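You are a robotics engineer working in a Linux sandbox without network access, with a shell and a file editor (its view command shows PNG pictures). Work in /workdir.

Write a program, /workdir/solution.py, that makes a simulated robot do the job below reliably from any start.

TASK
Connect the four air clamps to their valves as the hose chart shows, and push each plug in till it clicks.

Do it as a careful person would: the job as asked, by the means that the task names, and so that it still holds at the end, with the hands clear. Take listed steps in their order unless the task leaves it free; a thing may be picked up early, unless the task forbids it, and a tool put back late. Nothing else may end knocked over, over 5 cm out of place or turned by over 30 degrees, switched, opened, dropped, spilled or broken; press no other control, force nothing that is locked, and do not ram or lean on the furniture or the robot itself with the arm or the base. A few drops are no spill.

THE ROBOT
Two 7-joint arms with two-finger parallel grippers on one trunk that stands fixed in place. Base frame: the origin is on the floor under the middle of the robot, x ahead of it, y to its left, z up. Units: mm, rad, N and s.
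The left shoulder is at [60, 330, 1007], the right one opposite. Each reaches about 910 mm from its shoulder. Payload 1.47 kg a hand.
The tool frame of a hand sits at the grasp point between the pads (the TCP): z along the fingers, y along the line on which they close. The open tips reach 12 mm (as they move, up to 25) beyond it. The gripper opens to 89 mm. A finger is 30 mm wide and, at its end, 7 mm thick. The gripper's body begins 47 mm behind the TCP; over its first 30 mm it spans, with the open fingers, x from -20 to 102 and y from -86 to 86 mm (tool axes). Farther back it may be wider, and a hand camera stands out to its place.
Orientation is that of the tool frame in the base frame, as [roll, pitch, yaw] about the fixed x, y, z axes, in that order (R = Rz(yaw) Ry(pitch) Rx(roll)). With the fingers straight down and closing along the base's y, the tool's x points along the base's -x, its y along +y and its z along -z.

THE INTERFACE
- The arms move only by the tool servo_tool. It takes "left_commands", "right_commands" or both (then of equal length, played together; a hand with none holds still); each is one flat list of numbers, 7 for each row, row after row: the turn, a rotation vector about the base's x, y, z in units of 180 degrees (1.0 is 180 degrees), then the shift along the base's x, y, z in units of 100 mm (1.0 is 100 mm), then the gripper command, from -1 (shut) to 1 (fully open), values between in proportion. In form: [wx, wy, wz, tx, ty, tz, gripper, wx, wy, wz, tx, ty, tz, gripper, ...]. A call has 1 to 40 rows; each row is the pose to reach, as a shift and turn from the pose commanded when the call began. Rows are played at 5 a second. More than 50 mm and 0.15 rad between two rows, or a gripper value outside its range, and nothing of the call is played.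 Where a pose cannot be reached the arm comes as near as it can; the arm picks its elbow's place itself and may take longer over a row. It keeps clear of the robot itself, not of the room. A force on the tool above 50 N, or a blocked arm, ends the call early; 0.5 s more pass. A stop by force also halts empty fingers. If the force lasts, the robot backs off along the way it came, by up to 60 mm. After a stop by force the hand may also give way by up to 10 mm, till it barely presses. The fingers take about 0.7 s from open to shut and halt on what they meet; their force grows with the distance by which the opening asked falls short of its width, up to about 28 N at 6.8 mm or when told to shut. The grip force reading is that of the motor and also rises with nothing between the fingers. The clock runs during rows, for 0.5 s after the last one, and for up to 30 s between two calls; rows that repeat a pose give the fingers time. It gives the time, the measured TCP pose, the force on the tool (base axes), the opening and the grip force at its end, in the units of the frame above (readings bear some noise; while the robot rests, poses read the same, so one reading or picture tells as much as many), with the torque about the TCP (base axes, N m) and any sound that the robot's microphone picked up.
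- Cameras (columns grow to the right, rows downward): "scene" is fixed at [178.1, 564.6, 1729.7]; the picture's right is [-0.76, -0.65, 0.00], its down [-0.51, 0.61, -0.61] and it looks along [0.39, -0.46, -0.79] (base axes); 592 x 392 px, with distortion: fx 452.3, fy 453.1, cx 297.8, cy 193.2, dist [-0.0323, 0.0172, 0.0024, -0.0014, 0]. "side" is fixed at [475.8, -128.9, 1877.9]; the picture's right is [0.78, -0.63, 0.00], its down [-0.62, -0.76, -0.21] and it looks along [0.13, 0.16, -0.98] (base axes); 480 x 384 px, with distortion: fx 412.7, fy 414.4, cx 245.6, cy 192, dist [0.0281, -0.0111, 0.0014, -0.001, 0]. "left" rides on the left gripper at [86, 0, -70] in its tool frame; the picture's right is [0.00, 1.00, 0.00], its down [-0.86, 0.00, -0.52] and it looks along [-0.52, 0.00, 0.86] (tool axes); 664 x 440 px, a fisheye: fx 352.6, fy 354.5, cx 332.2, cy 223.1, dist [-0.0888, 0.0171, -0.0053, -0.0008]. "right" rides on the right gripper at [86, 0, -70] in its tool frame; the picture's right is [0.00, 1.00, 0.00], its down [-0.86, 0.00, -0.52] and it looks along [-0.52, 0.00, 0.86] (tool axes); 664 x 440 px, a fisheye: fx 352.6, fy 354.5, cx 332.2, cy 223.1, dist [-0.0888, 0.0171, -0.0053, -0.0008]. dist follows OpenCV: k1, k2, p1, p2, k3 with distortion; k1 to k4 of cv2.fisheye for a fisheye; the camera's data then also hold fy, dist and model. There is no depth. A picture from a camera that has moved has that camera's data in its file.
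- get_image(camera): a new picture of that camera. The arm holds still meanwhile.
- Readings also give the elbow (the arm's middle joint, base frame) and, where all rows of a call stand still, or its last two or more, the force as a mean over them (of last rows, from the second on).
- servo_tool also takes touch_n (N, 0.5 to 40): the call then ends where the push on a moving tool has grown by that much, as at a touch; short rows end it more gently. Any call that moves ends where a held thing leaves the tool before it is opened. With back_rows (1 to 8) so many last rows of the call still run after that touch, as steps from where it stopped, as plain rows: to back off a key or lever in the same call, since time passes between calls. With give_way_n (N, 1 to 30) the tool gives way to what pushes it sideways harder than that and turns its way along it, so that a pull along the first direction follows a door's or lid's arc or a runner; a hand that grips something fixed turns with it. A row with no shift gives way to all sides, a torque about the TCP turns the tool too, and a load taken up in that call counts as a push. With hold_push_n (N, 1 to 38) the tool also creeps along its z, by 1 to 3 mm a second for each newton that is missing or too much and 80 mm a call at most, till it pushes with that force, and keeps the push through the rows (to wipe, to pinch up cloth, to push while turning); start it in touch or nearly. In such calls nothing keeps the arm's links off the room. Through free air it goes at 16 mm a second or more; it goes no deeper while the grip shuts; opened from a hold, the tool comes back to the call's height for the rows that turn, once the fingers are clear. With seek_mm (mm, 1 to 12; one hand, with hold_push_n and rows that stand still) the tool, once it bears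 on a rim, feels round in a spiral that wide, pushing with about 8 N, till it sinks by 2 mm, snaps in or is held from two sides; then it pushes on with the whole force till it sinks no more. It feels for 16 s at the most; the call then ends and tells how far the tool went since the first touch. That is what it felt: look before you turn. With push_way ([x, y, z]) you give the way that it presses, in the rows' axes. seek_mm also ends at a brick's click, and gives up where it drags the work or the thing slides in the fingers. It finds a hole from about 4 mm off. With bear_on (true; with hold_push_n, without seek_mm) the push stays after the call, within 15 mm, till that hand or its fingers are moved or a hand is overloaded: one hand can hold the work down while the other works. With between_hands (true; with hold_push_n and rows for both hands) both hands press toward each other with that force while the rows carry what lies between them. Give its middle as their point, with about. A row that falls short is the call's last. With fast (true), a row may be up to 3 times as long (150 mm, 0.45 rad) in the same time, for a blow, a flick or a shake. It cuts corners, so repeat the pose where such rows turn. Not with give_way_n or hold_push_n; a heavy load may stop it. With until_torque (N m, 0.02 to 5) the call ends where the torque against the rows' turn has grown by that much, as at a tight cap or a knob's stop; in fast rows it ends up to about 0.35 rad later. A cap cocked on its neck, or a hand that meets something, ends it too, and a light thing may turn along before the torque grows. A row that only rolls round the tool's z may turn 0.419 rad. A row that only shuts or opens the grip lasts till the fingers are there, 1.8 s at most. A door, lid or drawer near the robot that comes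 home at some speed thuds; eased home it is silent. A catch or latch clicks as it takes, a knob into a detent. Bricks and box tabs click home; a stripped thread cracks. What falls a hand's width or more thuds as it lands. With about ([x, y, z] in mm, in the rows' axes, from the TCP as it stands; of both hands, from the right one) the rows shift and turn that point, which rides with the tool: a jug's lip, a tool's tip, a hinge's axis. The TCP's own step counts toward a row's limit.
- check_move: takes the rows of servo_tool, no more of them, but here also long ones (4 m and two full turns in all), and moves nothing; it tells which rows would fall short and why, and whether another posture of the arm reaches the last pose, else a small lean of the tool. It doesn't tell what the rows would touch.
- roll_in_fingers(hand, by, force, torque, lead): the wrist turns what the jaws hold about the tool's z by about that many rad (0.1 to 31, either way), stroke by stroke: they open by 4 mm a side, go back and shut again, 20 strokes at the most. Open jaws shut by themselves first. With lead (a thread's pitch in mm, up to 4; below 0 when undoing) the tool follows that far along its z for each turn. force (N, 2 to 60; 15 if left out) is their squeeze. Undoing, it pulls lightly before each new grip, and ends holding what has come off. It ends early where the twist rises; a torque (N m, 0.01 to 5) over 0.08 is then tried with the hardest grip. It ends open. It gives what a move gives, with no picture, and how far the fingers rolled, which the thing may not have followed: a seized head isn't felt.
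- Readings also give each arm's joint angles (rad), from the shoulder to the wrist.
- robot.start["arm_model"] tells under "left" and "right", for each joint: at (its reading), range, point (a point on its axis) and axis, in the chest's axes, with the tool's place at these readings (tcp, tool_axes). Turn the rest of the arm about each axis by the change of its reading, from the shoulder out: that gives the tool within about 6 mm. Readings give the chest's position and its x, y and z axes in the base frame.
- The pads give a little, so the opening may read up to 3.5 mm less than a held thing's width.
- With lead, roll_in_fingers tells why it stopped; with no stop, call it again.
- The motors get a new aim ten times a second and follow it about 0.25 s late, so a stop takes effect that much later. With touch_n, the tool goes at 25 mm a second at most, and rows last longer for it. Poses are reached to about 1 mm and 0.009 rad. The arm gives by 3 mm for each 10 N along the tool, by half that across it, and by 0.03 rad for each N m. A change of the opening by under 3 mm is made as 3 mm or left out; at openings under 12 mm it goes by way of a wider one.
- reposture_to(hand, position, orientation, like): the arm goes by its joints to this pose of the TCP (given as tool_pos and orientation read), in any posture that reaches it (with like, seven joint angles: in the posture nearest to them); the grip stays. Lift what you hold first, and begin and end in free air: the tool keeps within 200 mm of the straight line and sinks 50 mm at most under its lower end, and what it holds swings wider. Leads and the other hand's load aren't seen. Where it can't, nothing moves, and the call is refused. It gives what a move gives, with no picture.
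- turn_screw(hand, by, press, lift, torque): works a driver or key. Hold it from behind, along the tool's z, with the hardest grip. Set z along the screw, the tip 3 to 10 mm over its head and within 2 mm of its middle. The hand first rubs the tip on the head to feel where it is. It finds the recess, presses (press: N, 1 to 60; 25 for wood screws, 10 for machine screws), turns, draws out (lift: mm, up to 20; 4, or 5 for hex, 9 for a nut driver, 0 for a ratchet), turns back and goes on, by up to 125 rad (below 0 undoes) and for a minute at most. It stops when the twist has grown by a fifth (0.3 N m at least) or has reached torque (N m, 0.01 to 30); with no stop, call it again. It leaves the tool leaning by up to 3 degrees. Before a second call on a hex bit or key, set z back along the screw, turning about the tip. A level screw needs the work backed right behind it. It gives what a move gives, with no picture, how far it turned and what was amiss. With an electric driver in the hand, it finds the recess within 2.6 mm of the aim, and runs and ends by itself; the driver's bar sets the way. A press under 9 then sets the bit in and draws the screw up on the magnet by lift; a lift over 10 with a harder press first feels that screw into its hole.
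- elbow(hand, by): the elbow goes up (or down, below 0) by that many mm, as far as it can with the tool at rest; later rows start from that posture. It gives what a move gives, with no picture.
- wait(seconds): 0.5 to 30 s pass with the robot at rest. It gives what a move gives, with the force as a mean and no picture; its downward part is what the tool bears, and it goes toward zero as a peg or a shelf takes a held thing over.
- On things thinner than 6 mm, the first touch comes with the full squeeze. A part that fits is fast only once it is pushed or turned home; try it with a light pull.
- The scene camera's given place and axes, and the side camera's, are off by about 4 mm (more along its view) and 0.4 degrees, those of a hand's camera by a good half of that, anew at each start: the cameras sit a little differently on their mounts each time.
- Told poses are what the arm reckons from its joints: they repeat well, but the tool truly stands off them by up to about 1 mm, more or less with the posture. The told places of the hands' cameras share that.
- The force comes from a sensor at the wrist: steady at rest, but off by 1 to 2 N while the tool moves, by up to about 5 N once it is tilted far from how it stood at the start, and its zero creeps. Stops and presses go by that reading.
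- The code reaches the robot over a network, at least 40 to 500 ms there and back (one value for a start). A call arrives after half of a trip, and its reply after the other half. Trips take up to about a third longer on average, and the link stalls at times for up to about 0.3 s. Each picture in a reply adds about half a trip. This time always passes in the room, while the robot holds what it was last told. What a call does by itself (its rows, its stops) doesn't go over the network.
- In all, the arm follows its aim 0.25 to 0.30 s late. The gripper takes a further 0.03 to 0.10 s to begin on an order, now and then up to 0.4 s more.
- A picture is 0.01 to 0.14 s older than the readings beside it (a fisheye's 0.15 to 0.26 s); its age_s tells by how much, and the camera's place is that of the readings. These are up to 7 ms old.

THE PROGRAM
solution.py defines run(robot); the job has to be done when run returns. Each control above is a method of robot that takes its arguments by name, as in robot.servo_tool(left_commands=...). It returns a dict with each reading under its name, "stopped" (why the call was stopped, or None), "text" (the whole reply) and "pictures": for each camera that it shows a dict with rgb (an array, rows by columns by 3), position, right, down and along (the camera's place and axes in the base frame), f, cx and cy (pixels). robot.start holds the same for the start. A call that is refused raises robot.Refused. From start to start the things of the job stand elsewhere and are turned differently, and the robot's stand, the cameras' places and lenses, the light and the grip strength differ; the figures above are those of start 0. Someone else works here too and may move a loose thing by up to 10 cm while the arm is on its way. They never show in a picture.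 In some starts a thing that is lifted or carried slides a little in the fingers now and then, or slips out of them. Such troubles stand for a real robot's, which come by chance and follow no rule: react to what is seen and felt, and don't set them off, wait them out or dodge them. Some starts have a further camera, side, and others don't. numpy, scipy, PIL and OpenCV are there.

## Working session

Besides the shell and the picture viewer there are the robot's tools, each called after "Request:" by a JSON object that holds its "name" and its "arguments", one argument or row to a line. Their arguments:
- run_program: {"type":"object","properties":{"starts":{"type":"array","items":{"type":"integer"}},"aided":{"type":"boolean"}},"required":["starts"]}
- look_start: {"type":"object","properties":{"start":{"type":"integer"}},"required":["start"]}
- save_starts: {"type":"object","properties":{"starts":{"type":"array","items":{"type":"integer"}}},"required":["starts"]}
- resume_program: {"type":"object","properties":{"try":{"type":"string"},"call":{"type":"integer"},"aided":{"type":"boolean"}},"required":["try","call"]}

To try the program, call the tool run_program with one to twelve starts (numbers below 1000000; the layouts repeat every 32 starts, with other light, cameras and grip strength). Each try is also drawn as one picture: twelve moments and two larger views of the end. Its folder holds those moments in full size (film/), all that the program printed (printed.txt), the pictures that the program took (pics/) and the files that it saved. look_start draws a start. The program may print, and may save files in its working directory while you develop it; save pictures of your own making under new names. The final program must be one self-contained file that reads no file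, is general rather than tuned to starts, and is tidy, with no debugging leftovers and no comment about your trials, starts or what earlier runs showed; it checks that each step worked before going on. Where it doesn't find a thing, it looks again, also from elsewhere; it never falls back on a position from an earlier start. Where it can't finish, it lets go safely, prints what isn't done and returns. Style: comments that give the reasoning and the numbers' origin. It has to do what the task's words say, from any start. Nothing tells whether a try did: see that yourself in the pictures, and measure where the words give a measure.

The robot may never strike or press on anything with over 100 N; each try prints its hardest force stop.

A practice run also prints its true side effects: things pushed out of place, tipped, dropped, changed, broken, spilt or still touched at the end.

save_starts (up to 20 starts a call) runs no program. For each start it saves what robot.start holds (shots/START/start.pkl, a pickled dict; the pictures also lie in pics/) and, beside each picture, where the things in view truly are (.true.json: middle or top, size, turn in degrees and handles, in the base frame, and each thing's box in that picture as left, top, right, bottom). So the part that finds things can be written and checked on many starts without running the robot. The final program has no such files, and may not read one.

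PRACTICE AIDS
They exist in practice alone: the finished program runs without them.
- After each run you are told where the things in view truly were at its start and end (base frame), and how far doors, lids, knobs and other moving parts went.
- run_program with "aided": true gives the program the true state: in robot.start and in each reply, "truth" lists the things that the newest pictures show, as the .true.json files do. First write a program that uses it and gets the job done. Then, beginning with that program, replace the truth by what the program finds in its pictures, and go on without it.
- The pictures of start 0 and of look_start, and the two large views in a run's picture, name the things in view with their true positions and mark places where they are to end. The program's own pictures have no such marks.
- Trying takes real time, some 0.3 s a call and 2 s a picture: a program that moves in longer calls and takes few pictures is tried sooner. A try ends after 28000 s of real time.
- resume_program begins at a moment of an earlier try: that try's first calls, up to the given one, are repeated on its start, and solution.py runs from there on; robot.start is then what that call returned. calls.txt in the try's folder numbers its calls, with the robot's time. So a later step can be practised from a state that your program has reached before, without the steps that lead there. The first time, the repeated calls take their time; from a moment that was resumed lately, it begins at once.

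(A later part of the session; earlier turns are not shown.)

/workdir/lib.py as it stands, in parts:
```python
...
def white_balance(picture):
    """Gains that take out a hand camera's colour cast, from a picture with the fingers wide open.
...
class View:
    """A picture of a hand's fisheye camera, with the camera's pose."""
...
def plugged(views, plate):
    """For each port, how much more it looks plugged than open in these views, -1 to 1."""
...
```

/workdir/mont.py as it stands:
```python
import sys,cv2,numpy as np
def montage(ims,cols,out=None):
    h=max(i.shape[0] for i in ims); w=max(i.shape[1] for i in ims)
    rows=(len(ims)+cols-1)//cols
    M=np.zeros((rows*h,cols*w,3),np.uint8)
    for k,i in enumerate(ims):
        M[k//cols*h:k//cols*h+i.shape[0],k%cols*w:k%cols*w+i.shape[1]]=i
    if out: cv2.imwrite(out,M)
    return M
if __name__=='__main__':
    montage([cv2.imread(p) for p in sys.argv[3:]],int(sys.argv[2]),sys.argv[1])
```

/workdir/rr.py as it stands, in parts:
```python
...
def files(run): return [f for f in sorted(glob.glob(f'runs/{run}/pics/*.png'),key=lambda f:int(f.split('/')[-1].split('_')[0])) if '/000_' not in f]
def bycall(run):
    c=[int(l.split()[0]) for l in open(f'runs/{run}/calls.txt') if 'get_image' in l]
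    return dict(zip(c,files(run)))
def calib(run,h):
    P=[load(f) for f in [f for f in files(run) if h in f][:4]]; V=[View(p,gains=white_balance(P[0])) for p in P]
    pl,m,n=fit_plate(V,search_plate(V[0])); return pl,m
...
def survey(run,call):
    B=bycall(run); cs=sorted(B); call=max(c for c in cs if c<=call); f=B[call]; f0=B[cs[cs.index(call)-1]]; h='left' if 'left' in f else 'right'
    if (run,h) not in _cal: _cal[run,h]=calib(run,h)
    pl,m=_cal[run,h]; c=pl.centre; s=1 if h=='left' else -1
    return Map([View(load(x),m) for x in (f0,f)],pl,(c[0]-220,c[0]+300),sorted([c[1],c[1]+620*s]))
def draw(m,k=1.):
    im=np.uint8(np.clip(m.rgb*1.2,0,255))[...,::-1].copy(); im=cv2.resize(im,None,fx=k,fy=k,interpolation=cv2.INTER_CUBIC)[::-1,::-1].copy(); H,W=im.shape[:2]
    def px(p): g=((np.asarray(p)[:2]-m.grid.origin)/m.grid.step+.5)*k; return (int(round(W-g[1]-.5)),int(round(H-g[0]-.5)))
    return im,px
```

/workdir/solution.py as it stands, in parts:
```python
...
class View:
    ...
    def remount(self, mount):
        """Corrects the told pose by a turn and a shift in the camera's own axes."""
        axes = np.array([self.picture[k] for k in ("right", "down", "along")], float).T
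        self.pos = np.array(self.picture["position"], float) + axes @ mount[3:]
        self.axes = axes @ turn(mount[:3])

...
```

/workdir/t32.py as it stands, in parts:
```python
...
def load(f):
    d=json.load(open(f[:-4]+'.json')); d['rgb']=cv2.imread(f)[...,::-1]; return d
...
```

View /workdir/v/end0.png

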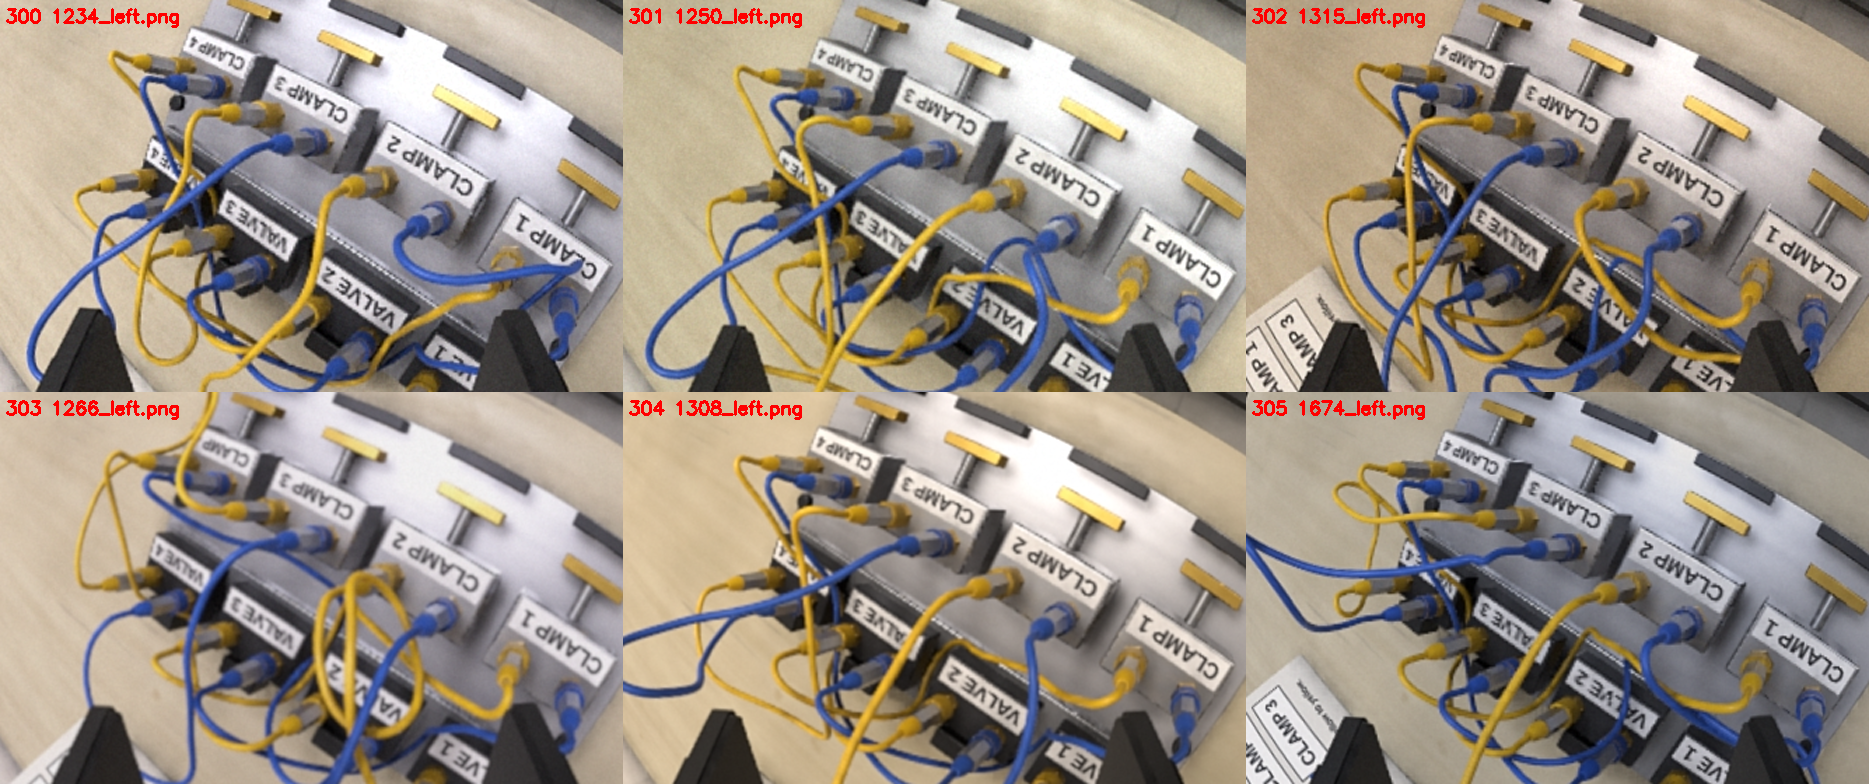

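View /workdir/v/end1.png

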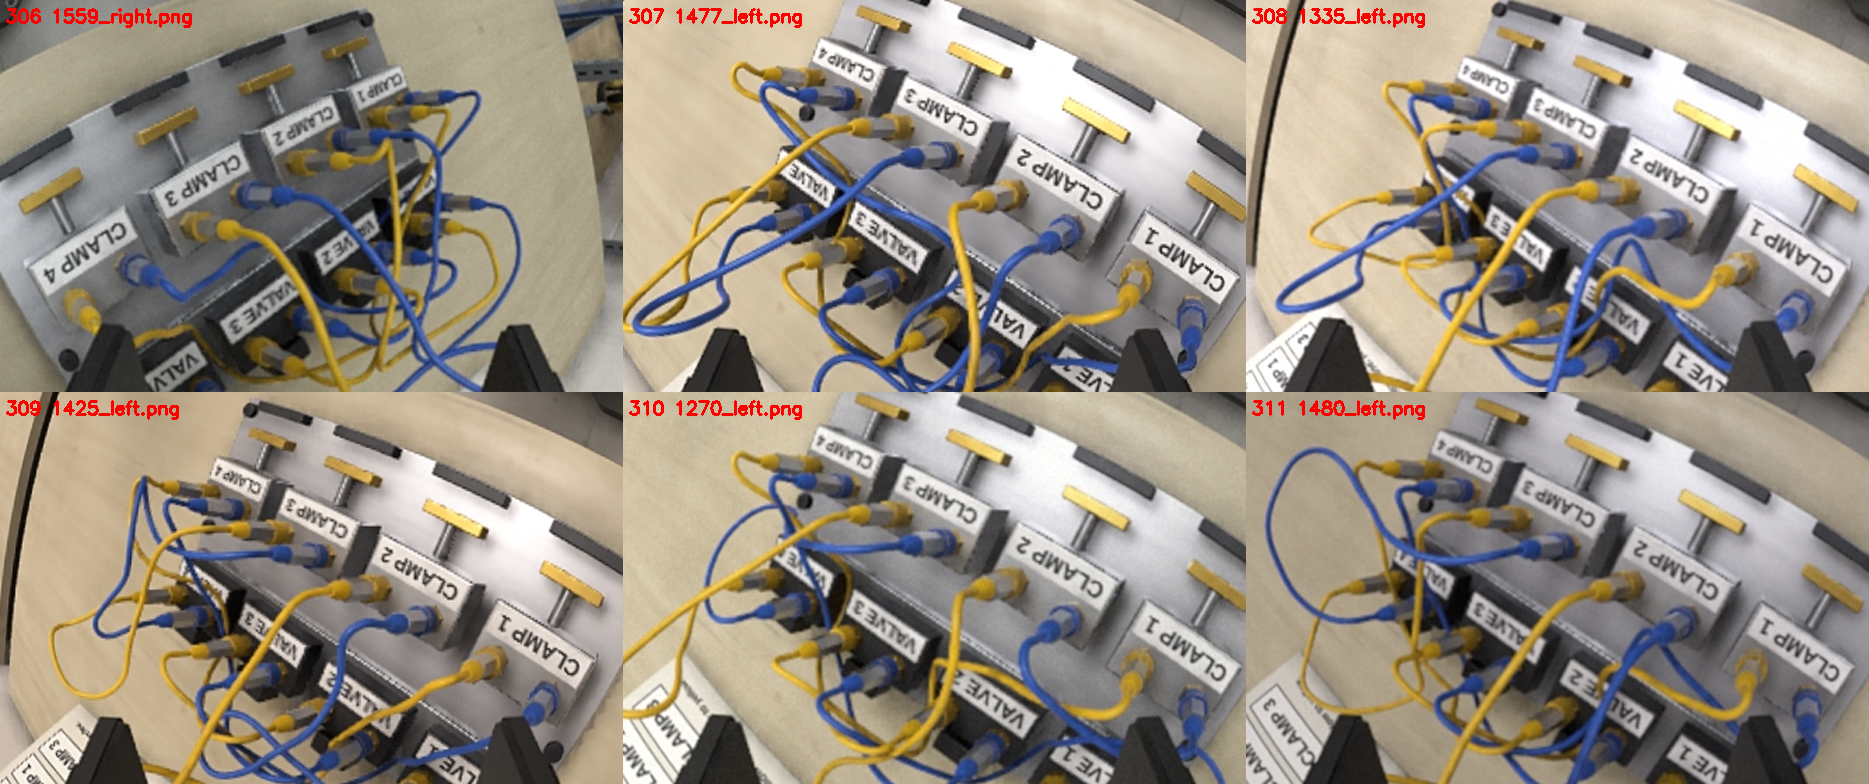

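```bash
cd /workdir && cat rr.py | head -40; head -3 runs/052_start305/calls.txt; cat runs/052_start305/printed.txt; cat > chk.py <<'EOF'
import sys
from rr import *
for run in sys.argv[1:]:
    F=files(run)[-3:]; h='left' if 'left' in F[0] else 'right'
    plate,m=calib(run,h); g=white_balance(load([f for f in files(run) if h in f][0]))
    s=plugged([View(load(f),m,g) for f in F],plate)
    print(run,h,'plugged',int((s>0).sum()),'min %.2f'%s.min())
EOF
python3 chk.py $(cd runs; ls -d 052_*)
```

```text
# offline helpers for runs
import glob,json,re,numpy as np,cv2
from geo import load
import lib
from lib import *
np.set_printoptions(precision=2,suppress=True,linewidth=170)
def files(run): return [f for f in sorted(glob.glob(f'runs/{run}/pics/*.png'),key=lambda f:int(f.split('/')[-1].split('_')[0])) if '/000_' not in f]
def bycall(run):
    c=[int(l.split()[0]) for l in open(f'runs/{run}/calls.txt') if 'get_image' in l]
    return dict(zip(c,files(run)))
def calib(run,h):
    P=[load(f) for f in [f for f in files(run) if h in f][:4]]; V=[View(p,gains=white_balance(P[0])) for p in P]
    pl,m,n=fit_plate(V,search_plate(V[0])); return pl,m
_cal={}
def survey(run,call):
    B=bycall(run); cs=sorted(B); call=max(c for c in cs if c<=call); f=B[call]; f0=B[cs[cs.index(call)-1]]; h='left' if 'left' in f else 'right'
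    if (run,h) not in _cal: _cal[run,h]=calib(run,h)
    pl,m=_cal[run,h]; c=pl.centre; s=1 if h=='left' else -1
    return Map([View(load(x),m) for x in (f0,f)],pl,(c[0]-220,c[0]+300),sorted([c[1],c[1]+620*s]))
def draw(m,k=1.):
    im=np.uint8(np.clip(m.rgb*1.2,0,255))[...,::-1].copy(); im=cv2.resize(im,None,fx=k,fy=k,interpolation=cv2.INTER_CUBIC)[::-1,::-1].copy(); H,W=im.shape[:2]
    def px(p): g=((np.asarray(p)[:2]-m.grid.origin)/m.grid.step+.5)*k; return (int(round(W-g[1]-.5)),int(round(H-g[0]-.5)))
    return im,px
1 2.1 s reposture_to
2 3.0 s servo_tool
3 4.7 s reposture_to
trying again: the fingers shut to 7.7 mm, which is not one hose
trying again: the plug did not go in
052_start300 left plugged 16 min 0.58
052_start301 left plugged 16 min 0.60
052_start302 left plugged 16 min 0.73
052_start303 left plugged 16 min 0.24
052_start304 left plugged 16 min 0.50
052_start305 left plugged 16 min 0.49
052_start306 right plugged 16 min 0.32
052_start307 left plugged 16 min 0.50
052_start308 left plugged 16 min 0.33
052_start309 left plugged 16 min 0.41
052_start310 left plugged 16 min 0.66
052_start311 left plugged 16 min 0.66
```

```bash
cd /workdir && python3 - <<'EOF'
from rr import *
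from mont import montage
# find long sequences of servo calls (feeling for the hole) : gaps between pictures
for run in ('052_start305','052_start306'):
    B=bycall(run); cs=sorted(B); g=sorted(((b-a,a,b) for a,b in zip(cs,cs[1:])),reverse=True)[:3]; print(run,g)
    n,a,b=g[0]; i=cs.index(a)
    ims=[]
    for c in cs[i-2:i+1]+[cs[i+2]]:
        im=cv2.imread(B[c]); im=cv2.resize(im,None,fx=.7,fy=.7,interpolation=cv2.INTER_AREA); cv2.putText(im,'%s #%d'%(run[9:],c),(5,20),0,.6,(0,0,255),2); ims.append(im)
    globals().setdefault('A',[]).extend(ims)
montage(A,4,'v/a.png')
EOF
```

```text
052_start305 [(191, 723, 914), (83, 128, 211), (76, 447, 523)]
052_start306 [(184, 764, 948), (108, 1254, 1362), (74, 401, 475)]
```

View /workdir/v/a.png

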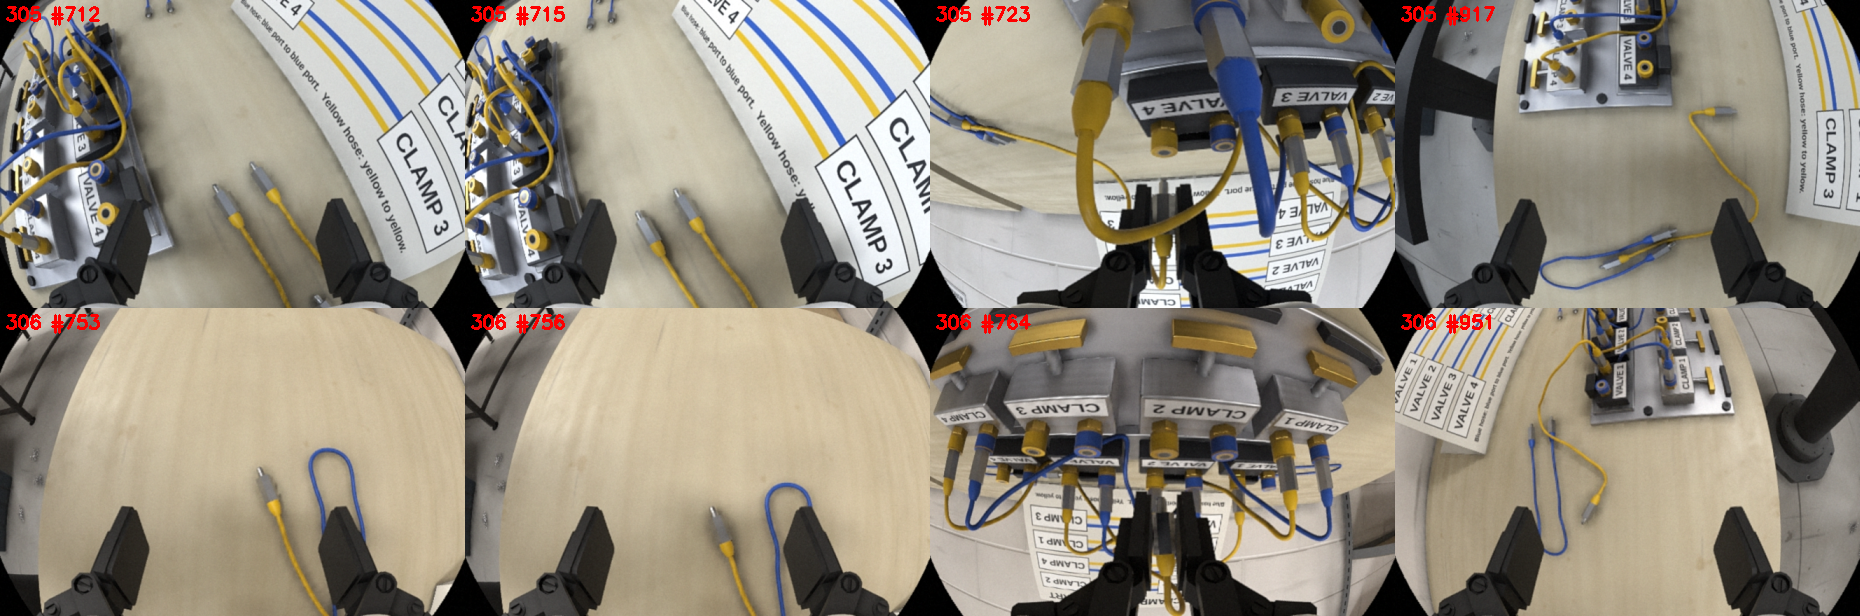

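Request:
{"name": "run_program", "arguments": {
  "starts": [312,313,314,315,316,317,318,319,320,321,322,323]
}}

```text
start 312: the program ran to its end; ended at 1963 s after 1231 calls; force stops 0; side effects: none; picture: runs/053_start312/film.png
truly, at the start (base frame, mm): blue hose middle [558.0, 364.0, 743.0]; blue hose plug middle [592.0, 262.0, 746.0], turned 98.0 degrees; blue hose plug middle [554.0, 257.0, 746.0], turned 98.0 degrees; yellow hose middle [625.0, -300.0, 744.0]; yellow hose plug middle [611.0, -195.0, 746.0], turned -167.0 degrees; yellow hose plug middle [579.0, -203.0, 746.0], turned -180.0 degrees; blue hose middle [683.0, -343.0, 744.0]; blue hose plug middle [696.0, -230.0, 746.0], turned 88.0 degrees; blue hose plug middle [668.0, -248.0, 746.0], turned -97.0 degrees; yellow hose middle [653.0, 349.0, 743.0]; yellow hose plug middle [680.0, 245.0, 746.0], turned 94.0 degrees; yellow hose plug middle [642.0, 243.0, 746.0], turned 94.0 degrees; blue hose middle [741.0, 363.0, 743.0]; blue hose plug middle [772.0, 260.0, 746.0], turned 97.0 degrees; blue hose plug middle [734.0, 256.0, 746.0], turned 96.0 degrees; yellow hose middle [742.0, -351.0, 743.0]
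truly, at the end (base frame, mm): blue hose middle [702.0, 92.0, 811.0]; blue hose plug middle [625.0, 167.0, 807.0], turned -177.0 degrees; blue hose plug middle [712.0, 8.0, 806.0], turned 124.0 degrees; yellow hose middle [669.0, -27.0, 814.0]; yellow hose plug middle [624.0, -108.0, 807.0], turned -35.0 degrees; yellow hose plug middle [712.0, 52.0, 806.0], turned 26.0 degrees; blue hose middle [677.0, 10.0, 810.0]; blue hose plug middle [624.0, -73.0, 806.0], turned 26.0 degrees; blue hose plug middle [712.0, 88.0, 806.0], turned 57.0 degrees; yellow hose middle [708.0, 53.0, 835.0]; yellow hose plug middle [625.0, 131.0, 806.0], turned -176.0 degrees; yellow hose plug middle [712.0, -28.0, 806.0], turned 151.0 degrees; blue hose middle [713.0, 98.0, 838.0]; blue hose plug middle [712.0, 168.0, 806.0], turned -165.0 degrees; blue hose plug middle [625.0, 88.0, 806.0], turned 97.0 degrees; yellow hose middle [694.0, -49.0, 890.0]

start 313: the program ran to its end; ended at 1684 s after 1230 calls; force stops 0; side effects: none; picture: runs/053_start313/film.png
truly, at the start (base frame, mm): blue hose middle [547.0, 326.0, 743.0]; blue hose plug middle [593.0, 228.0, 746.0], turned 105.0 degrees; blue hose plug middle [556.0, 219.0, 746.0], turned 105.0 degrees; yellow hose middle [499.0, -346.0, 742.0]; yellow hose plug middle [561.0, -258.0, 746.0], turned -16.0 degrees; yellow hose plug middle [526.0, -242.0, 746.0], turned 60.0 degrees; blue hose middle [651.0, -340.0, 743.0]; blue hose plug middle [689.0, -240.0, 746.0], turned 79.0 degrees; blue hose plug middle [652.0, -233.0, 746.0], turned 79.0 degrees; yellow hose middle [721.0, 316.0, 743.0]; yellow hose plug middle [696.0, 212.0, 746.0], turned 66.0 degrees; yellow hose plug middle [661.0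, 227.0, 746.0], turned 66.0 degrees; blue hose middle [796.0, 351.0, 743.0]; blue hose plug middle [776.0, 245.0, 746.0], turned 69.0 degrees; blue hose plug middle [740.0, 259.0, 746.0], turned 69.0 degrees; yellow hose middle [752.0, -375.0, 744.0]
truly, at the end (base frame, mm): blue hose middle [699.0, 46.0, 812.0]; blue hose plug middle [625.0, 118.0, 806.0], turned -146.0 degrees; blue hose plug middle [712.0, -42.0, 806.0], turned 129.0 degrees; yellow hose middle [671.0, -73.0, 816.0]; yellow hose plug middle [624.0, -159.0, 807.0], turned 26.0 degrees; yellow hose plug middle [712.0, 2.0, 806.0], turned 46.0 degrees; blue hose middle [694.0, -57.0, 817.0]; blue hose plug middle [624.0, -123.0, 806.0], turned -9.0 degrees; blue hose plug middle [712.0, 38.0, 806.0], turned 46.0 degrees; yellow hose middle [700.0, 15.0, 817.0]; yellow hose plug middle [624.0, 82.0, 807.0], turned -155.0 degrees; yellow hose plug middle [712.0, -78.0, 806.0], turned 95.0 degrees; blue hose middle [711.0, 46.0, 845.0]; blue hose plug middle [712.0, 118.0, 806.0], turned -172.0 degrees; blue hose plug middle [625.0, 38.0, 806.0], turned 154.0 degrees; yellow hose middle [664.0, -173.0, 831.0]

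start 314: the program ran to its end; ended at 1828 s after 1251 calls; force stops 0; side effects: none; picture: runs/053_start314/film.png
truly, at the start (base frame, mm): blue hose middle [526.0, 348.0, 743.0]; blue hose plug middle [594.0, 265.0, 746.0], turned 119.0 degrees; blue hose plug middle [561.0, 247.0, 746.0], turned 119.0 degrees; yellow hose middle [541.0, -395.0, 743.0]; yellow hose plug middle [574.0, -293.0, 746.0], turned 82.0 degrees; yellow hose plug middle [536.0, -288.0, 746.0], turned 82.0 degrees; blue hose middle [701.0, -353.0, 743.0]; blue hose plug middle [685.0, -248.0, 746.0], turned 109.0 degrees; blue hose plug middle [649.0, -260.0, 746.0], turned 109.0 degrees; yellow hose middle [656.0, 310.0, 743.0]; yellow hose plug middle [680.0, 205.0, 746.0], turned 92.0 degrees; yellow hose plug middle [642.0, 204.0, 746.0], turned 92.0 degrees; blue hose middle [804.0, 206.0, 745.0]; blue hose plug middle [813.0, 97.0, 746.0], turned 63.0 degrees; blue hose plug middle [778.0, 113.0, 746.0], turned 21.0 degrees; yellow hose middle [818.0, -290.0, 743.0]
truly, at the end (base frame, mm): blue hose middle [700.0, 47.0, 813.0]; blue hose plug middle [625.0, 118.0, 806.0], turned -170.0 degrees; blue hose plug middle [712.0, -42.0, 806.0], turned 137.0 degrees; yellow hose middle [685.0, -77.0, 824.0]; yellow hose plug middle [625.0, -159.0, 806.0], turned 14.0 degrees; yellow hose plug middle [712.0, 2.0, 806.0], turned 42.0 degrees; blue hose middle [704.0, -58.0, 818.0]; blue hose plug middle [624.0, -122.0, 806.0], turned -5.0 degrees; blue hose plug middle [712.0, 38.0, 806.0], turned 56.0 degrees; yellow hose middle [688.0, -2.0, 807.0]; yellow hose plug middle [624.0, 82.0, 806.0], turned -173.0 degrees; yellow hose plug middle [712.0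, -78.0, 806.0], turned 126.0 degrees; blue hose middle [669.0, 95.0, 872.0]; blue hose plug middle [625.0, 38.0, 806.0], turned -116.0 degrees; blue hose plug middle [711.0, 117.0, 806.0], turned 171.0 degrees; yellow hose middle [715.0, -112.0, 834.0]

start 315: the program ran to its end; ended at 1777 s after 1363 calls; force stops 1, the hardest at 50 N; side effects: none; picture: runs/053_start315/film.png
truly, at the start (base frame, mm): blue hose middle [581.0, 346.0, 743.0]; blue hose plug middle [598.0, 240.0, 746.0], turned 89.0 degrees; blue hose plug middle [560.0, 241.0, 746.0], turned 88.0 degrees; yellow hose middle [603.0, -368.0, 743.0]; yellow hose plug middle [617.0, -261.0, 746.0], turned 92.0 degrees; yellow hose plug middle [580.0, -263.0, 746.0], turned 92.0 degrees; blue hose middle [843.0, -227.0, 743.0]; blue hose plug middle [836.0, -120.0, 746.0], turned 111.0 degrees; blue hose plug middle [799.0, -129.0, 746.0], turned 91.0 degrees; yellow hose middle [680.0, 319.0, 743.0]; yellow hose plug middle [690.0, 213.0, 746.0], turned 84.0 degrees; yellow hose plug middle [652.0, 216.0, 746.0], turned 85.0 degrees; blue hose middle [761.0, 374.0, 743.0]; blue hose plug middle [779.0, 268.0, 746.0], turned 89.0 degrees; blue hose plug middle [741.0, 269.0, 746.0], turned 89.0 degrees; yellow hose middle [731.0, -356.0, 743.0]
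truly, at the end (base frame, mm): blue hose middle [691.0, 46.0, 812.0]; blue hose plug middle [625.0, 118.0, 806.0], turned -162.0 degrees; blue hose plug middle [712.0, -42.0, 806.0], turned 140.0 degrees; yellow hose middle [693.0, -86.0, 814.0]; yellow hose plug middle [624.0, -158.0, 807.0], turned 2.0 degrees; yellow hose plug middle [712.0, 2.0, 806.0], turned 51.0 degrees; blue hose middle [713.0, -59.0, 856.0]; blue hose plug middle [712.0, -122.0, 806.0], turned -14.0 degrees; blue hose plug middle [625.0, -42.0, 806.0], turned 54.0 degrees; yellow hose middle [679.0, 0.0, 809.0]; yellow hose plug middle [624.0, 82.0, 806.0], turned -174.0 degrees; yellow hose plug middle [712.0, -78.0, 806.0], turned 135.0 degrees; blue hose middle [689.0, 71.0, 896.0]; blue hose plug middle [712.0, 118.0, 806.0], turned -166.0 degrees; blue hose plug middle [625.0, 38.0, 806.0], turned 117.0 degrees; yellow hose middle [668.0, -158.0, 809.0]

start 316: the program ran to its end; ended at 1902 s after 1441 calls; force stops 0; side effects: none; picture: runs/053_start316/film.png
truly, at the start (base frame, mm): blue hose middle [579.0, 340.0, 743.0]; blue hose plug middle [568.0, 237.0, 746.0], turned 91.0 degrees; blue hose plug middle [536.0, 239.0, 746.0], turned 66.0 degrees; yellow hose middle [557.0, -391.0, 743.0]; yellow hose plug middle [567.0, -284.0, 746.0], turned 94.0 degrees; yellow hose plug middle [529.0, -287.0, 746.0], turned 95.0 degrees; blue hose middle [658.0, -353.0, 743.0]; blue hose plug middle [667.0, -247.0, 746.0], turned 95.0 degrees; blue hose plug middle [629.0, -250.0, 746.0], turned 95.0 degrees; yellow hose middle [666.0, 325.0, 743.0]; yellow hose plug middle [682.0, 217.0, 746.0], turned 64.0 degrees; yellow hose plug middle [643.0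, 223.0, 746.0], turned 94.0 degrees; blue hose middle [775.0, 338.0, 743.0]; blue hose plug middle [775.0, 231.0, 746.0], turned 80.0 degrees; blue hose plug middle [738.0, 237.0, 746.0], turned 79.0 degrees; yellow hose middle [854.0, -267.0, 744.0]
truly, at the end (base frame, mm): blue hose middle [698.0, 46.0, 812.0]; blue hose plug middle [625.0, 118.0, 806.0], turned -149.0 degrees; blue hose plug middle [712.0, -42.0, 806.0], turned 151.0 degrees; yellow hose middle [697.0, -86.0, 813.0]; yellow hose plug middle [625.0, -158.0, 806.0], turned -2.0 degrees; yellow hose plug middle [712.0, 2.0, 806.0], turned 39.0 degrees; blue hose middle [703.0, -60.0, 817.0]; blue hose plug middle [624.0, -122.0, 806.0], turned -34.0 degrees; blue hose plug middle [712.0, 38.0, 806.0], turned 27.0 degrees; yellow hose middle [690.0, 3.0, 819.0]; yellow hose plug middle [625.0, 82.0, 806.0], turned -175.0 degrees; yellow hose plug middle [712.0, -78.0, 806.0], turned 126.0 degrees; blue hose middle [708.0, 43.0, 838.0]; blue hose plug middle [712.0, 118.0, 806.0], turned -166.0 degrees; blue hose plug middle [625.0, 38.0, 806.0], turned 139.0 degrees; yellow hose middle [677.0, -140.0, 839.0]

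start 317: the program ran to its end; ended at 1922 s after 1218 calls; force stops 0; side effects: none; picture: runs/053_start317/film.png
truly, at the start (base frame, mm): blue hose middle [614.0, 411.0, 743.0]; blue hose plug middle [596.0, 305.0, 746.0], turned 70.0 degrees; blue hose plug middle [560.0, 318.0, 746.0], turned 70.0 degrees; yellow hose middle [628.0, -341.0, 744.0]; yellow hose plug middle [621.0, -236.0, 746.0], turned -77.0 degrees; yellow hose plug middle [582.0, -243.0, 746.0], turned 46.0 degrees; blue hose middle [658.0, -304.0, 743.0]; blue hose plug middle [703.0, -208.0, 746.0], turned 123.0 degrees; blue hose plug middle [667.0, -197.0, 746.0], turned 124.0 degrees; yellow hose middle [844.0, 270.0, 743.0]; yellow hose plug middle [823.0, 164.0, 746.0], turned 44.0 degrees; yellow hose plug middle [788.0, 178.0, 746.0], turned 50.0 degrees; blue hose middle [743.0, 361.0, 743.0]; blue hose plug middle [768.0, 257.0, 746.0], turned 93.0 degrees; blue hose plug middle [730.0, 255.0, 746.0], turned 93.0 degrees; yellow hose middle [781.0, -214.0, 743.0]
truly, at the end (base frame, mm): blue hose middle [695.0, 96.0, 814.0]; blue hose plug middle [625.0, 168.0, 806.0], turned -175.0 degrees; blue hose plug middle [712.0, 8.0, 806.0], turned 133.0 degrees; yellow hose middle [691.0, -38.0, 810.0]; yellow hose plug middle [624.0, -108.0, 806.0], turned -45.0 degrees; yellow hose plug middle [712.0, 52.0, 806.0], turned 18.0 degrees; blue hose middle [704.0, -12.0, 814.0]; blue hose plug middle [625.0, -73.0, 806.0], turned -34.0 degrees; blue hose plug middle [712.0, 88.0, 806.0], turned 26.0 degrees; yellow hose middle [711.0, 72.0, 820.0]; yellow hose plug middle [712.0, -28.0, 806.0], turned -85.0 degrees; yellow hose plug middle [625.0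, 132.0, 806.0], turned 154.0 degrees; blue hose middle [690.0, 157.0, 888.0]; blue hose plug middle [712.0, 168.0, 806.0], turned -137.0 degrees; blue hose plug middle [625.0, 88.0, 806.0], turned 130.0 degrees; yellow hose middle [693.0, -49.0, 890.0]

start 318: the program ran to its end; ended at 2097 s after 1517 calls; force stops 0; side effects: none; picture: runs/053_start318/film.png
truly, at the start (base frame, mm): blue hose middle [629.0, 264.0, 744.0]; blue hose plug middle [589.0, 167.0, 746.0], turned 145.0 degrees; blue hose plug middle [575.0, 173.0, 746.0], turned 140.0 degrees; yellow hose middle [622.0, -401.0, 743.0]; yellow hose plug middle [626.0, -294.0, 746.0], turned 49.0 degrees; yellow hose plug middle [588.0, -299.0, 746.0], turned 98.0 degrees; blue hose middle [684.0, -413.0, 744.0]; blue hose plug middle [700.0, -308.0, 746.0], turned -42.0 degrees; blue hose plug middle [662.0, -308.0, 746.0], turned 31.0 degrees; yellow hose middle [675.0, 300.0, 743.0]; yellow hose plug middle [698.0, 193.0, 746.0], turned 68.0 degrees; yellow hose plug middle [666.0, 198.0, 746.0], turned 77.0 degrees; blue hose middle [747.0, 297.0, 743.0]; blue hose plug middle [770.0, 192.0, 746.0], turned 92.0 degrees; blue hose plug middle [732.0, 191.0, 746.0], turned 92.0 degrees; yellow hose middle [737.0, -396.0, 744.0]
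truly, at the end (base frame, mm): blue hose middle [680.0, 26.0, 896.0]; blue hose plug middle [712.0, 68.0, 806.0], turned -163.0 degrees; blue hose plug middle [625.0, -12.0, 806.0], turned 125.0 degrees; yellow hose middle [705.0, -141.0, 818.0]; yellow hose plug middle [624.0, -208.0, 807.0], turned -48.0 degrees; yellow hose plug middle [712.0, -48.0, 806.0], turned 48.0 degrees; blue hose middle [707.0, -108.0, 824.0]; blue hose plug middle [624.0, -172.0, 806.0], turned -80.0 degrees; blue hose plug middle [712.0, -12.0, 806.0], turned 84.0 degrees; yellow hose middle [694.0, -38.0, 824.0]; yellow hose plug middle [624.0, 32.0, 807.0], turned -161.0 degrees; yellow hose plug middle [712.0, -128.0, 806.0], turned 129.0 degrees; blue hose middle [710.0, 7.0, 817.0]; blue hose plug middle [625.0, 68.0, 806.0], turned -155.0 degrees; blue hose plug middle [712.0, -92.0, 806.0], turned 139.0 degrees; yellow hose middle [719.0, -159.0, 859.0]
trying again: a hose's second plug is not in sight
trying again: the plug did not go in

start 319: the program ran to its end; ended at 1916 s after 1473 calls; force stops 0; side effects: none; picture: runs/053_start319/film.png
truly, at the start (base frame, mm): blue hose middle [567.0, 371.0, 743.0]; blue hose plug middle [578.0, 264.0, 746.0], turned 85.0 degrees; blue hose plug middle [540.0, 267.0, 746.0], turned 85.0 degrees; yellow hose middle [563.0, -303.0, 743.0]; yellow hose plug middle [602.0, -203.0, 746.0], turned 78.0 degrees; yellow hose plug middle [565.0, -196.0, 746.0], turned 78.0 degrees; blue hose middle [687.0, -303.0, 743.0]; blue hose plug middle [705.0, -198.0, 746.0], turned 90.0 degrees; blue hose plug middle [667.0, -198.0, 746.0], turned 90.0 degrees; yellow hose middle [701.0, 414.0, 744.0];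 yellow hose plug middle [686.0, 309.0, 746.0], turned 172.0 degrees; yellow hose plug middle [650.0, 319.0, 746.0], turned 142.0 degrees; blue hose middle [791.0, 272.0, 745.0]; blue hose plug middle [843.0, 179.0, 746.0], turned 59.0 degrees; blue hose plug middle [807.0, 167.0, 746.0], turned 168.0 degrees; yellow hose middle [778.0, -207.0, 743.0]
truly, at the end (base frame, mm): blue hose middle [711.0, 101.0, 819.0]; blue hose plug middle [625.0, 168.0, 806.0], turned -137.0 degrees; blue hose plug middle [712.0, 8.0, 806.0], turned 96.0 degrees; yellow hose middle [686.0, -60.0, 897.0]; yellow hose plug middle [712.0, -108.0, 806.0], turned -18.0 degrees; yellow hose plug middle [625.0, -28.0, 806.0], turned 54.0 degrees; blue hose middle [672.0, 7.0, 809.0]; blue hose plug middle [624.0, -72.0, 807.0], turned -5.0 degrees; blue hose plug middle [712.0, 88.0, 806.0], turned 51.0 degrees; yellow hose middle [710.0, 63.0, 814.0]; yellow hose plug middle [625.0, 131.0, 806.0], turned -178.0 degrees; yellow hose plug middle [713.0, -28.0, 807.0], turned 96.0 degrees; blue hose middle [716.0, 98.0, 847.0]; blue hose plug middle [712.0, 167.0, 806.0], turned -145.0 degrees; blue hose plug middle [624.0, 88.0, 806.0], turned 94.0 degrees; yellow hose middle [670.0, -27.0, 817.0]
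trying again: a hose's second plug is not in sight

start 320: the program ran to its end; ended at 1918 s after 1422 calls; force stops 0; side effects: none; picture: runs/053_start320/film.png
truly, at the start (base frame, mm): blue hose middle [618.0, 442.0, 743.0]; blue hose plug middle [582.0, 342.0, 746.0], turned 105.0 degrees; blue hose plug middle [548.0, 360.0, 746.0], turned 52.0 degrees; yellow hose middle [549.0, -259.0, 743.0]; yellow hose plug middle [571.0, -154.0, 746.0], turned 88.0 degrees; yellow hose plug middle [533.0, -153.0, 746.0], turned 88.0 degrees; blue hose middle [664.0, -245.0, 743.0]; blue hose plug middle [660.0, -138.0, 746.0], turned 102.0 degrees; blue hose plug middle [623.0, -146.0, 746.0], turned 102.0 degrees; yellow hose middle [721.0, 461.0, 744.0]; yellow hose plug middle [724.0, 357.0, 746.0], turned -84.0 degrees; yellow hose plug middle [683.0, 364.0, 746.0], turned -109.0 degrees; blue hose middle [836.0, 311.0, 743.0]; blue hose plug middle [817.0, 205.0, 746.0], turned 3.0 degrees; blue hose plug middle [781.0, 219.0, 746.0], turned 41.0 degrees; yellow hose middle [833.0, -189.0, 743.0]
truly, at the end (base frame, mm): blue hose middle [703.0, 145.0, 816.0]; blue hose plug middle [625.0, 218.0, 806.0], turned -174.0 degrees; blue hose plug middle [712.0, 58.0, 806.0], turned 125.0 degrees; yellow hose middle [685.0, 1.0, 825.0]; yellow hose plug middle [624.0, -58.0, 806.0], turned -13.0 degrees; yellow hose plug middle [712.0, 102.0, 806.0], turned 50.0 degrees; blue hose middle [692.0, 63.0, 810.0]; blue hose plug middle [624.0, -22.0, 807.0], turned -5.0 degrees; blue hose plug middle [712.0, 138.0, 806.0], turned 55.0 degrees; yellow hose middle [694.0, 111.0, 824.0]; yellow hose plug middle [712.0, 21.0, 806.0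], turned -28.0 degrees; yellow hose plug middle [625.0, 182.0, 806.0], turned -7.0 degrees; blue hose middle [704.0, 146.0, 877.0]; blue hose plug middle [712.0, 218.0, 806.0], turned -163.0 degrees; blue hose plug middle [626.0, 138.0, 806.0], turned 108.0 degrees; yellow hose middle [684.0, -19.0, 898.0]

start 321: the program ran to its end; ended at 1953 s after 1199 calls; force stops 0; side effects: none; picture: runs/053_start321/film.png
truly, at the start (base frame, mm): blue hose middle [573.0, 264.0, 743.0]; blue hose plug middle [569.0, 157.0, 746.0], turned 78.0 degrees; blue hose plug middle [532.0, 165.0, 746.0], turned 78.0 degrees; yellow hose middle [608.0, -430.0, 743.0]; yellow hose plug middle [610.0, -323.0, 746.0], turned 99.0 degrees; yellow hose plug middle [572.0, -329.0, 746.0], turned 99.0 degrees; blue hose middle [730.0, -320.0, 746.0]; blue hose plug middle [806.0, -245.0, 746.0], turned 47.0 degrees; blue hose plug middle [768.0, -242.0, 746.0], turned 160.0 degrees; yellow hose middle [696.0, 273.0, 743.0]; yellow hose plug middle [699.0, 166.0, 746.0], turned 81.0 degrees; yellow hose plug middle [661.0, 172.0, 746.0], turned 81.0 degrees; blue hose middle [761.0, 257.0, 743.0]; blue hose plug middle [770.0, 150.0, 746.0], turned 85.0 degrees; blue hose plug middle [732.0, 153.0, 746.0], turned 84.0 degrees; yellow hose middle [745.0, -435.0, 743.0]
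truly, at the end (base frame, mm): blue hose middle [675.0, -18.0, 817.0]; blue hose plug middle [624.0, 68.0, 806.0], turned -172.0 degrees; blue hose plug middle [712.0, -92.0, 806.0], turned 152.0 degrees; yellow hose middle [697.0, -137.0, 811.0]; yellow hose plug middle [624.0, -208.0, 807.0], turned -18.0 degrees; yellow hose plug middle [712.0, -48.0, 806.0], turned 39.0 degrees; blue hose middle [647.0, -89.0, 831.0]; blue hose plug middle [625.0, -172.0, 807.0], turned -7.0 degrees; blue hose plug middle [712.0, -12.0, 806.0], turned -34.0 degrees; yellow hose middle [689.0, -52.0, 810.0]; yellow hose plug middle [625.0, 32.0, 806.0], turned -176.0 degrees; yellow hose plug middle [712.0, -128.0, 806.0], turned 128.0 degrees; blue hose middle [703.0, -10.0, 852.0]; blue hose plug middle [712.0, 68.0, 806.0], turned -163.0 degrees; blue hose plug middle [625.0, -12.0, 806.0], turned 97.0 degrees; yellow hose middle [684.0, -133.0, 836.0]

start 322: the program ran to its end; ended at 1708 s after 1290 calls; force stops 1, the hardest at 50 N; side effects: none; picture: runs/053_start322/film.png
truly, at the start (base frame, mm): blue hose middle [591.0, 296.0, 743.0]; blue hose plug middle [580.0, 192.0, 746.0], turned -107.0 degrees; blue hose plug middle [557.0, 194.0, 746.0], turned 36.0 degrees; yellow hose middle [593.0, -431.0, 743.0]; yellow hose plug middle [595.0, -324.0, 746.0], turned 88.0 degrees; yellow hose plug middle [560.0, -329.0, 746.0], turned 84.0 degrees; blue hose middle [641.0, -443.0, 744.0]; blue hose plug middle [692.0, -353.0, 746.0], turned 161.0 degrees; blue hose plug middle [661.0, -334.0, 746.0], turned 163.0 degrees; yellow hose middle [625.0, 258.0, 744.0]; yellow hose plug middle [672.0, 161.0, 746.0], turned 170.0 degrees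; yellow hose plug middle [634.0, 153.0, 746.0], turned -170.0 degrees; blue hose middle [781.0, 166.0, 744.0]; blue hose plug middle [834.0, 77.0, 746.0], turned 88.0 degrees; blue hose plug middle [799.0, 61.0, 746.0], turned 141.0 degrees; yellow hose middle [740.0, -390.0, 743.0]
truly, at the end (base frame, mm): blue hose middle [671.0, -27.0, 816.0]; blue hose plug middle [625.0, 68.0, 806.0], turned -176.0 degrees; blue hose plug middle [712.0, -92.0, 806.0], turned 128.0 degrees; yellow hose middle [698.0, -137.0, 815.0]; yellow hose plug middle [624.0, -208.0, 806.0], turned -20.0 degrees; yellow hose plug middle [712.0, -48.0, 806.0], turned 30.0 degrees; blue hose middle [703.0, -109.0, 817.0]; blue hose plug middle [624.0, -172.0, 806.0], turned -8.0 degrees; blue hose plug middle [712.0, -12.0, 806.0], turned 51.0 degrees; yellow hose middle [688.0, -47.0, 819.0]; yellow hose plug middle [625.0, 32.0, 806.0], turned 175.0 degrees; yellow hose plug middle [712.0, -128.0, 806.0], turned 126.0 degrees; blue hose middle [707.0, -4.0, 841.0]; blue hose plug middle [712.0, 68.0, 806.0], turned -159.0 degrees; blue hose plug middle [625.0, -12.0, 806.0], turned 125.0 degrees; yellow hose middle [704.0, -130.0, 845.0]

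start 323: the program ran to its end; ended at 2069 s after 1291 calls; force stops 0; side effects: none; picture: runs/053_start323/film.png
truly, at the start (base frame, mm): blue hose middle [580.0, 359.0, 743.0]; blue hose plug middle [589.0, 252.0, 746.0], turned 85.0 degrees; blue hose plug middle [551.0, 256.0, 746.0], turned 84.0 degrees; yellow hose middle [560.0, -381.0, 743.0]; yellow hose plug middle [617.0, -290.0, 746.0], turned 68.0 degrees; yellow hose plug middle [581.0, -276.0, 746.0], turned 68.0 degrees; blue hose middle [705.0, -355.0, 743.0]; blue hose plug middle [701.0, -248.0, 746.0], turned 102.0 degrees; blue hose plug middle [664.0, -256.0, 746.0], turned 102.0 degrees; yellow hose middle [653.0, 314.0, 743.0]; yellow hose plug middle [686.0, 212.0, 746.0], turned 97.0 degrees; yellow hose plug middle [648.0, 207.0, 746.0], turned 97.0 degrees; blue hose middle [787.0, 343.0, 743.0]; blue hose plug middle [778.0, 237.0, 746.0], turned -106.0 degrees; blue hose plug middle [738.0, 246.0, 746.0], turned 2.0 degrees; yellow hose middle [764.0, -397.0, 743.0]
truly, at the end (base frame, mm): blue hose middle [684.0, 40.0, 823.0]; blue hose plug middle [625.0, 118.0, 806.0], turned -175.0 degrees; blue hose plug middle [711.0, -43.0, 807.0], turned 125.0 degrees; yellow hose middle [710.0, -83.0, 818.0]; yellow hose plug middle [625.0, -158.0, 806.0], turned -3.0 degrees; yellow hose plug middle [712.0, 2.0, 806.0], turned 27.0 degrees; blue hose middle [704.0, -59.0, 818.0]; blue hose plug middle [624.0, -123.0, 807.0], turned -8.0 degrees; blue hose plug middle [712.0, 38.0, 806.0], turned 26.0 degrees; yellow hose middle [684.0, -1.0, 810.0]; yellow hose plug middle [624.0, 82.0, 807.0], turned -172.0 degrees; yellow hose plug middle [712.0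, -78.0, 807.0], turned 151.0 degrees; blue hose middle [663.0, 90.0, 854.0]; blue hose plug middle [712.0, 118.0, 806.0], turned -144.0 degrees; blue hose plug middle [625.0, 38.0, 806.0], turned 122.0 degrees; yellow hose middle [693.0, -100.0, 892.0]
```

```bash
cd /workdir; python3 chk.py $(cd runs; ls -d 053_*); cmp solution.py runs/053_start323/solution.py && echo same; python3 - <<'EOF'
import glob,cv2,os
from mont import montage
ims=[]
for s in range(312,324):
    f=sorted(glob.glob(f'runs/053_start{s}/pics/*.png'),key=lambda f:int(os.path.basename(f).split('_')[0]))[-2]
    im=cv2.imread(f)[30:400,130:535]; im=cv2.resize(im,None,fx=1.15,fy=1.15,interpolation=cv2.INTER_CUBIC); cv2.putText(im,str(s),(5,22),0,.6,(0,0,255),2); ims.append(im)
montage(ims,4,'v/end0.png')
from rr import *
# the surveys where a second plug was not in sight are followed at once by another survey
A=[]
for run in ('053_start318','053_start319'):
    B=bycall(run); cs=sorted(B)
    calls=[l.split()[-1] for l in open(f'runs/{run}/calls.txt')]
    for i in range(12,len(cs)-4):
        z=[json.load(open(B[c][:-4]+'.json'))['position'][2] for c in cs[i:i+4]]
        if min(z)>1020 and i+4<len(cs)-3 and abs(z[0]-z[1])<3 and abs(z[2]-z[3])<3 and abs(z[0]-z[2])>20:
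            m=survey(run,cs[i+1]); im,_=draw(m,.8); cv2.putText(im,'%s #%d'%(run[9:],cs[i+1]),(5,20),0,.6,(0,0,255),2); A.append(im); print(run,cs[i+1])
montage(A,len(A),'v/a.png')
EOF
```

```text
053_start312 right plugged 16 min 0.51
053_start313 left plugged 16 min 0.55
053_start314 left plugged 16 min 0.56
053_start315 left plugged 16 min 0.47
053_start316 left plugged 16 min 0.78
053_start317 right plugged 16 min 0.10
053_start318 left plugged 16 min 0.34
053_start319 right plugged 16 min 0.48
053_start320 right plugged 16 min 0.43
053_start321 left plugged 16 min 0.34
053_start322 left plugged 16 min 0.41
053_start323 left plugged 16 min 0.65
same
053_start318 306
053_start319 639
```

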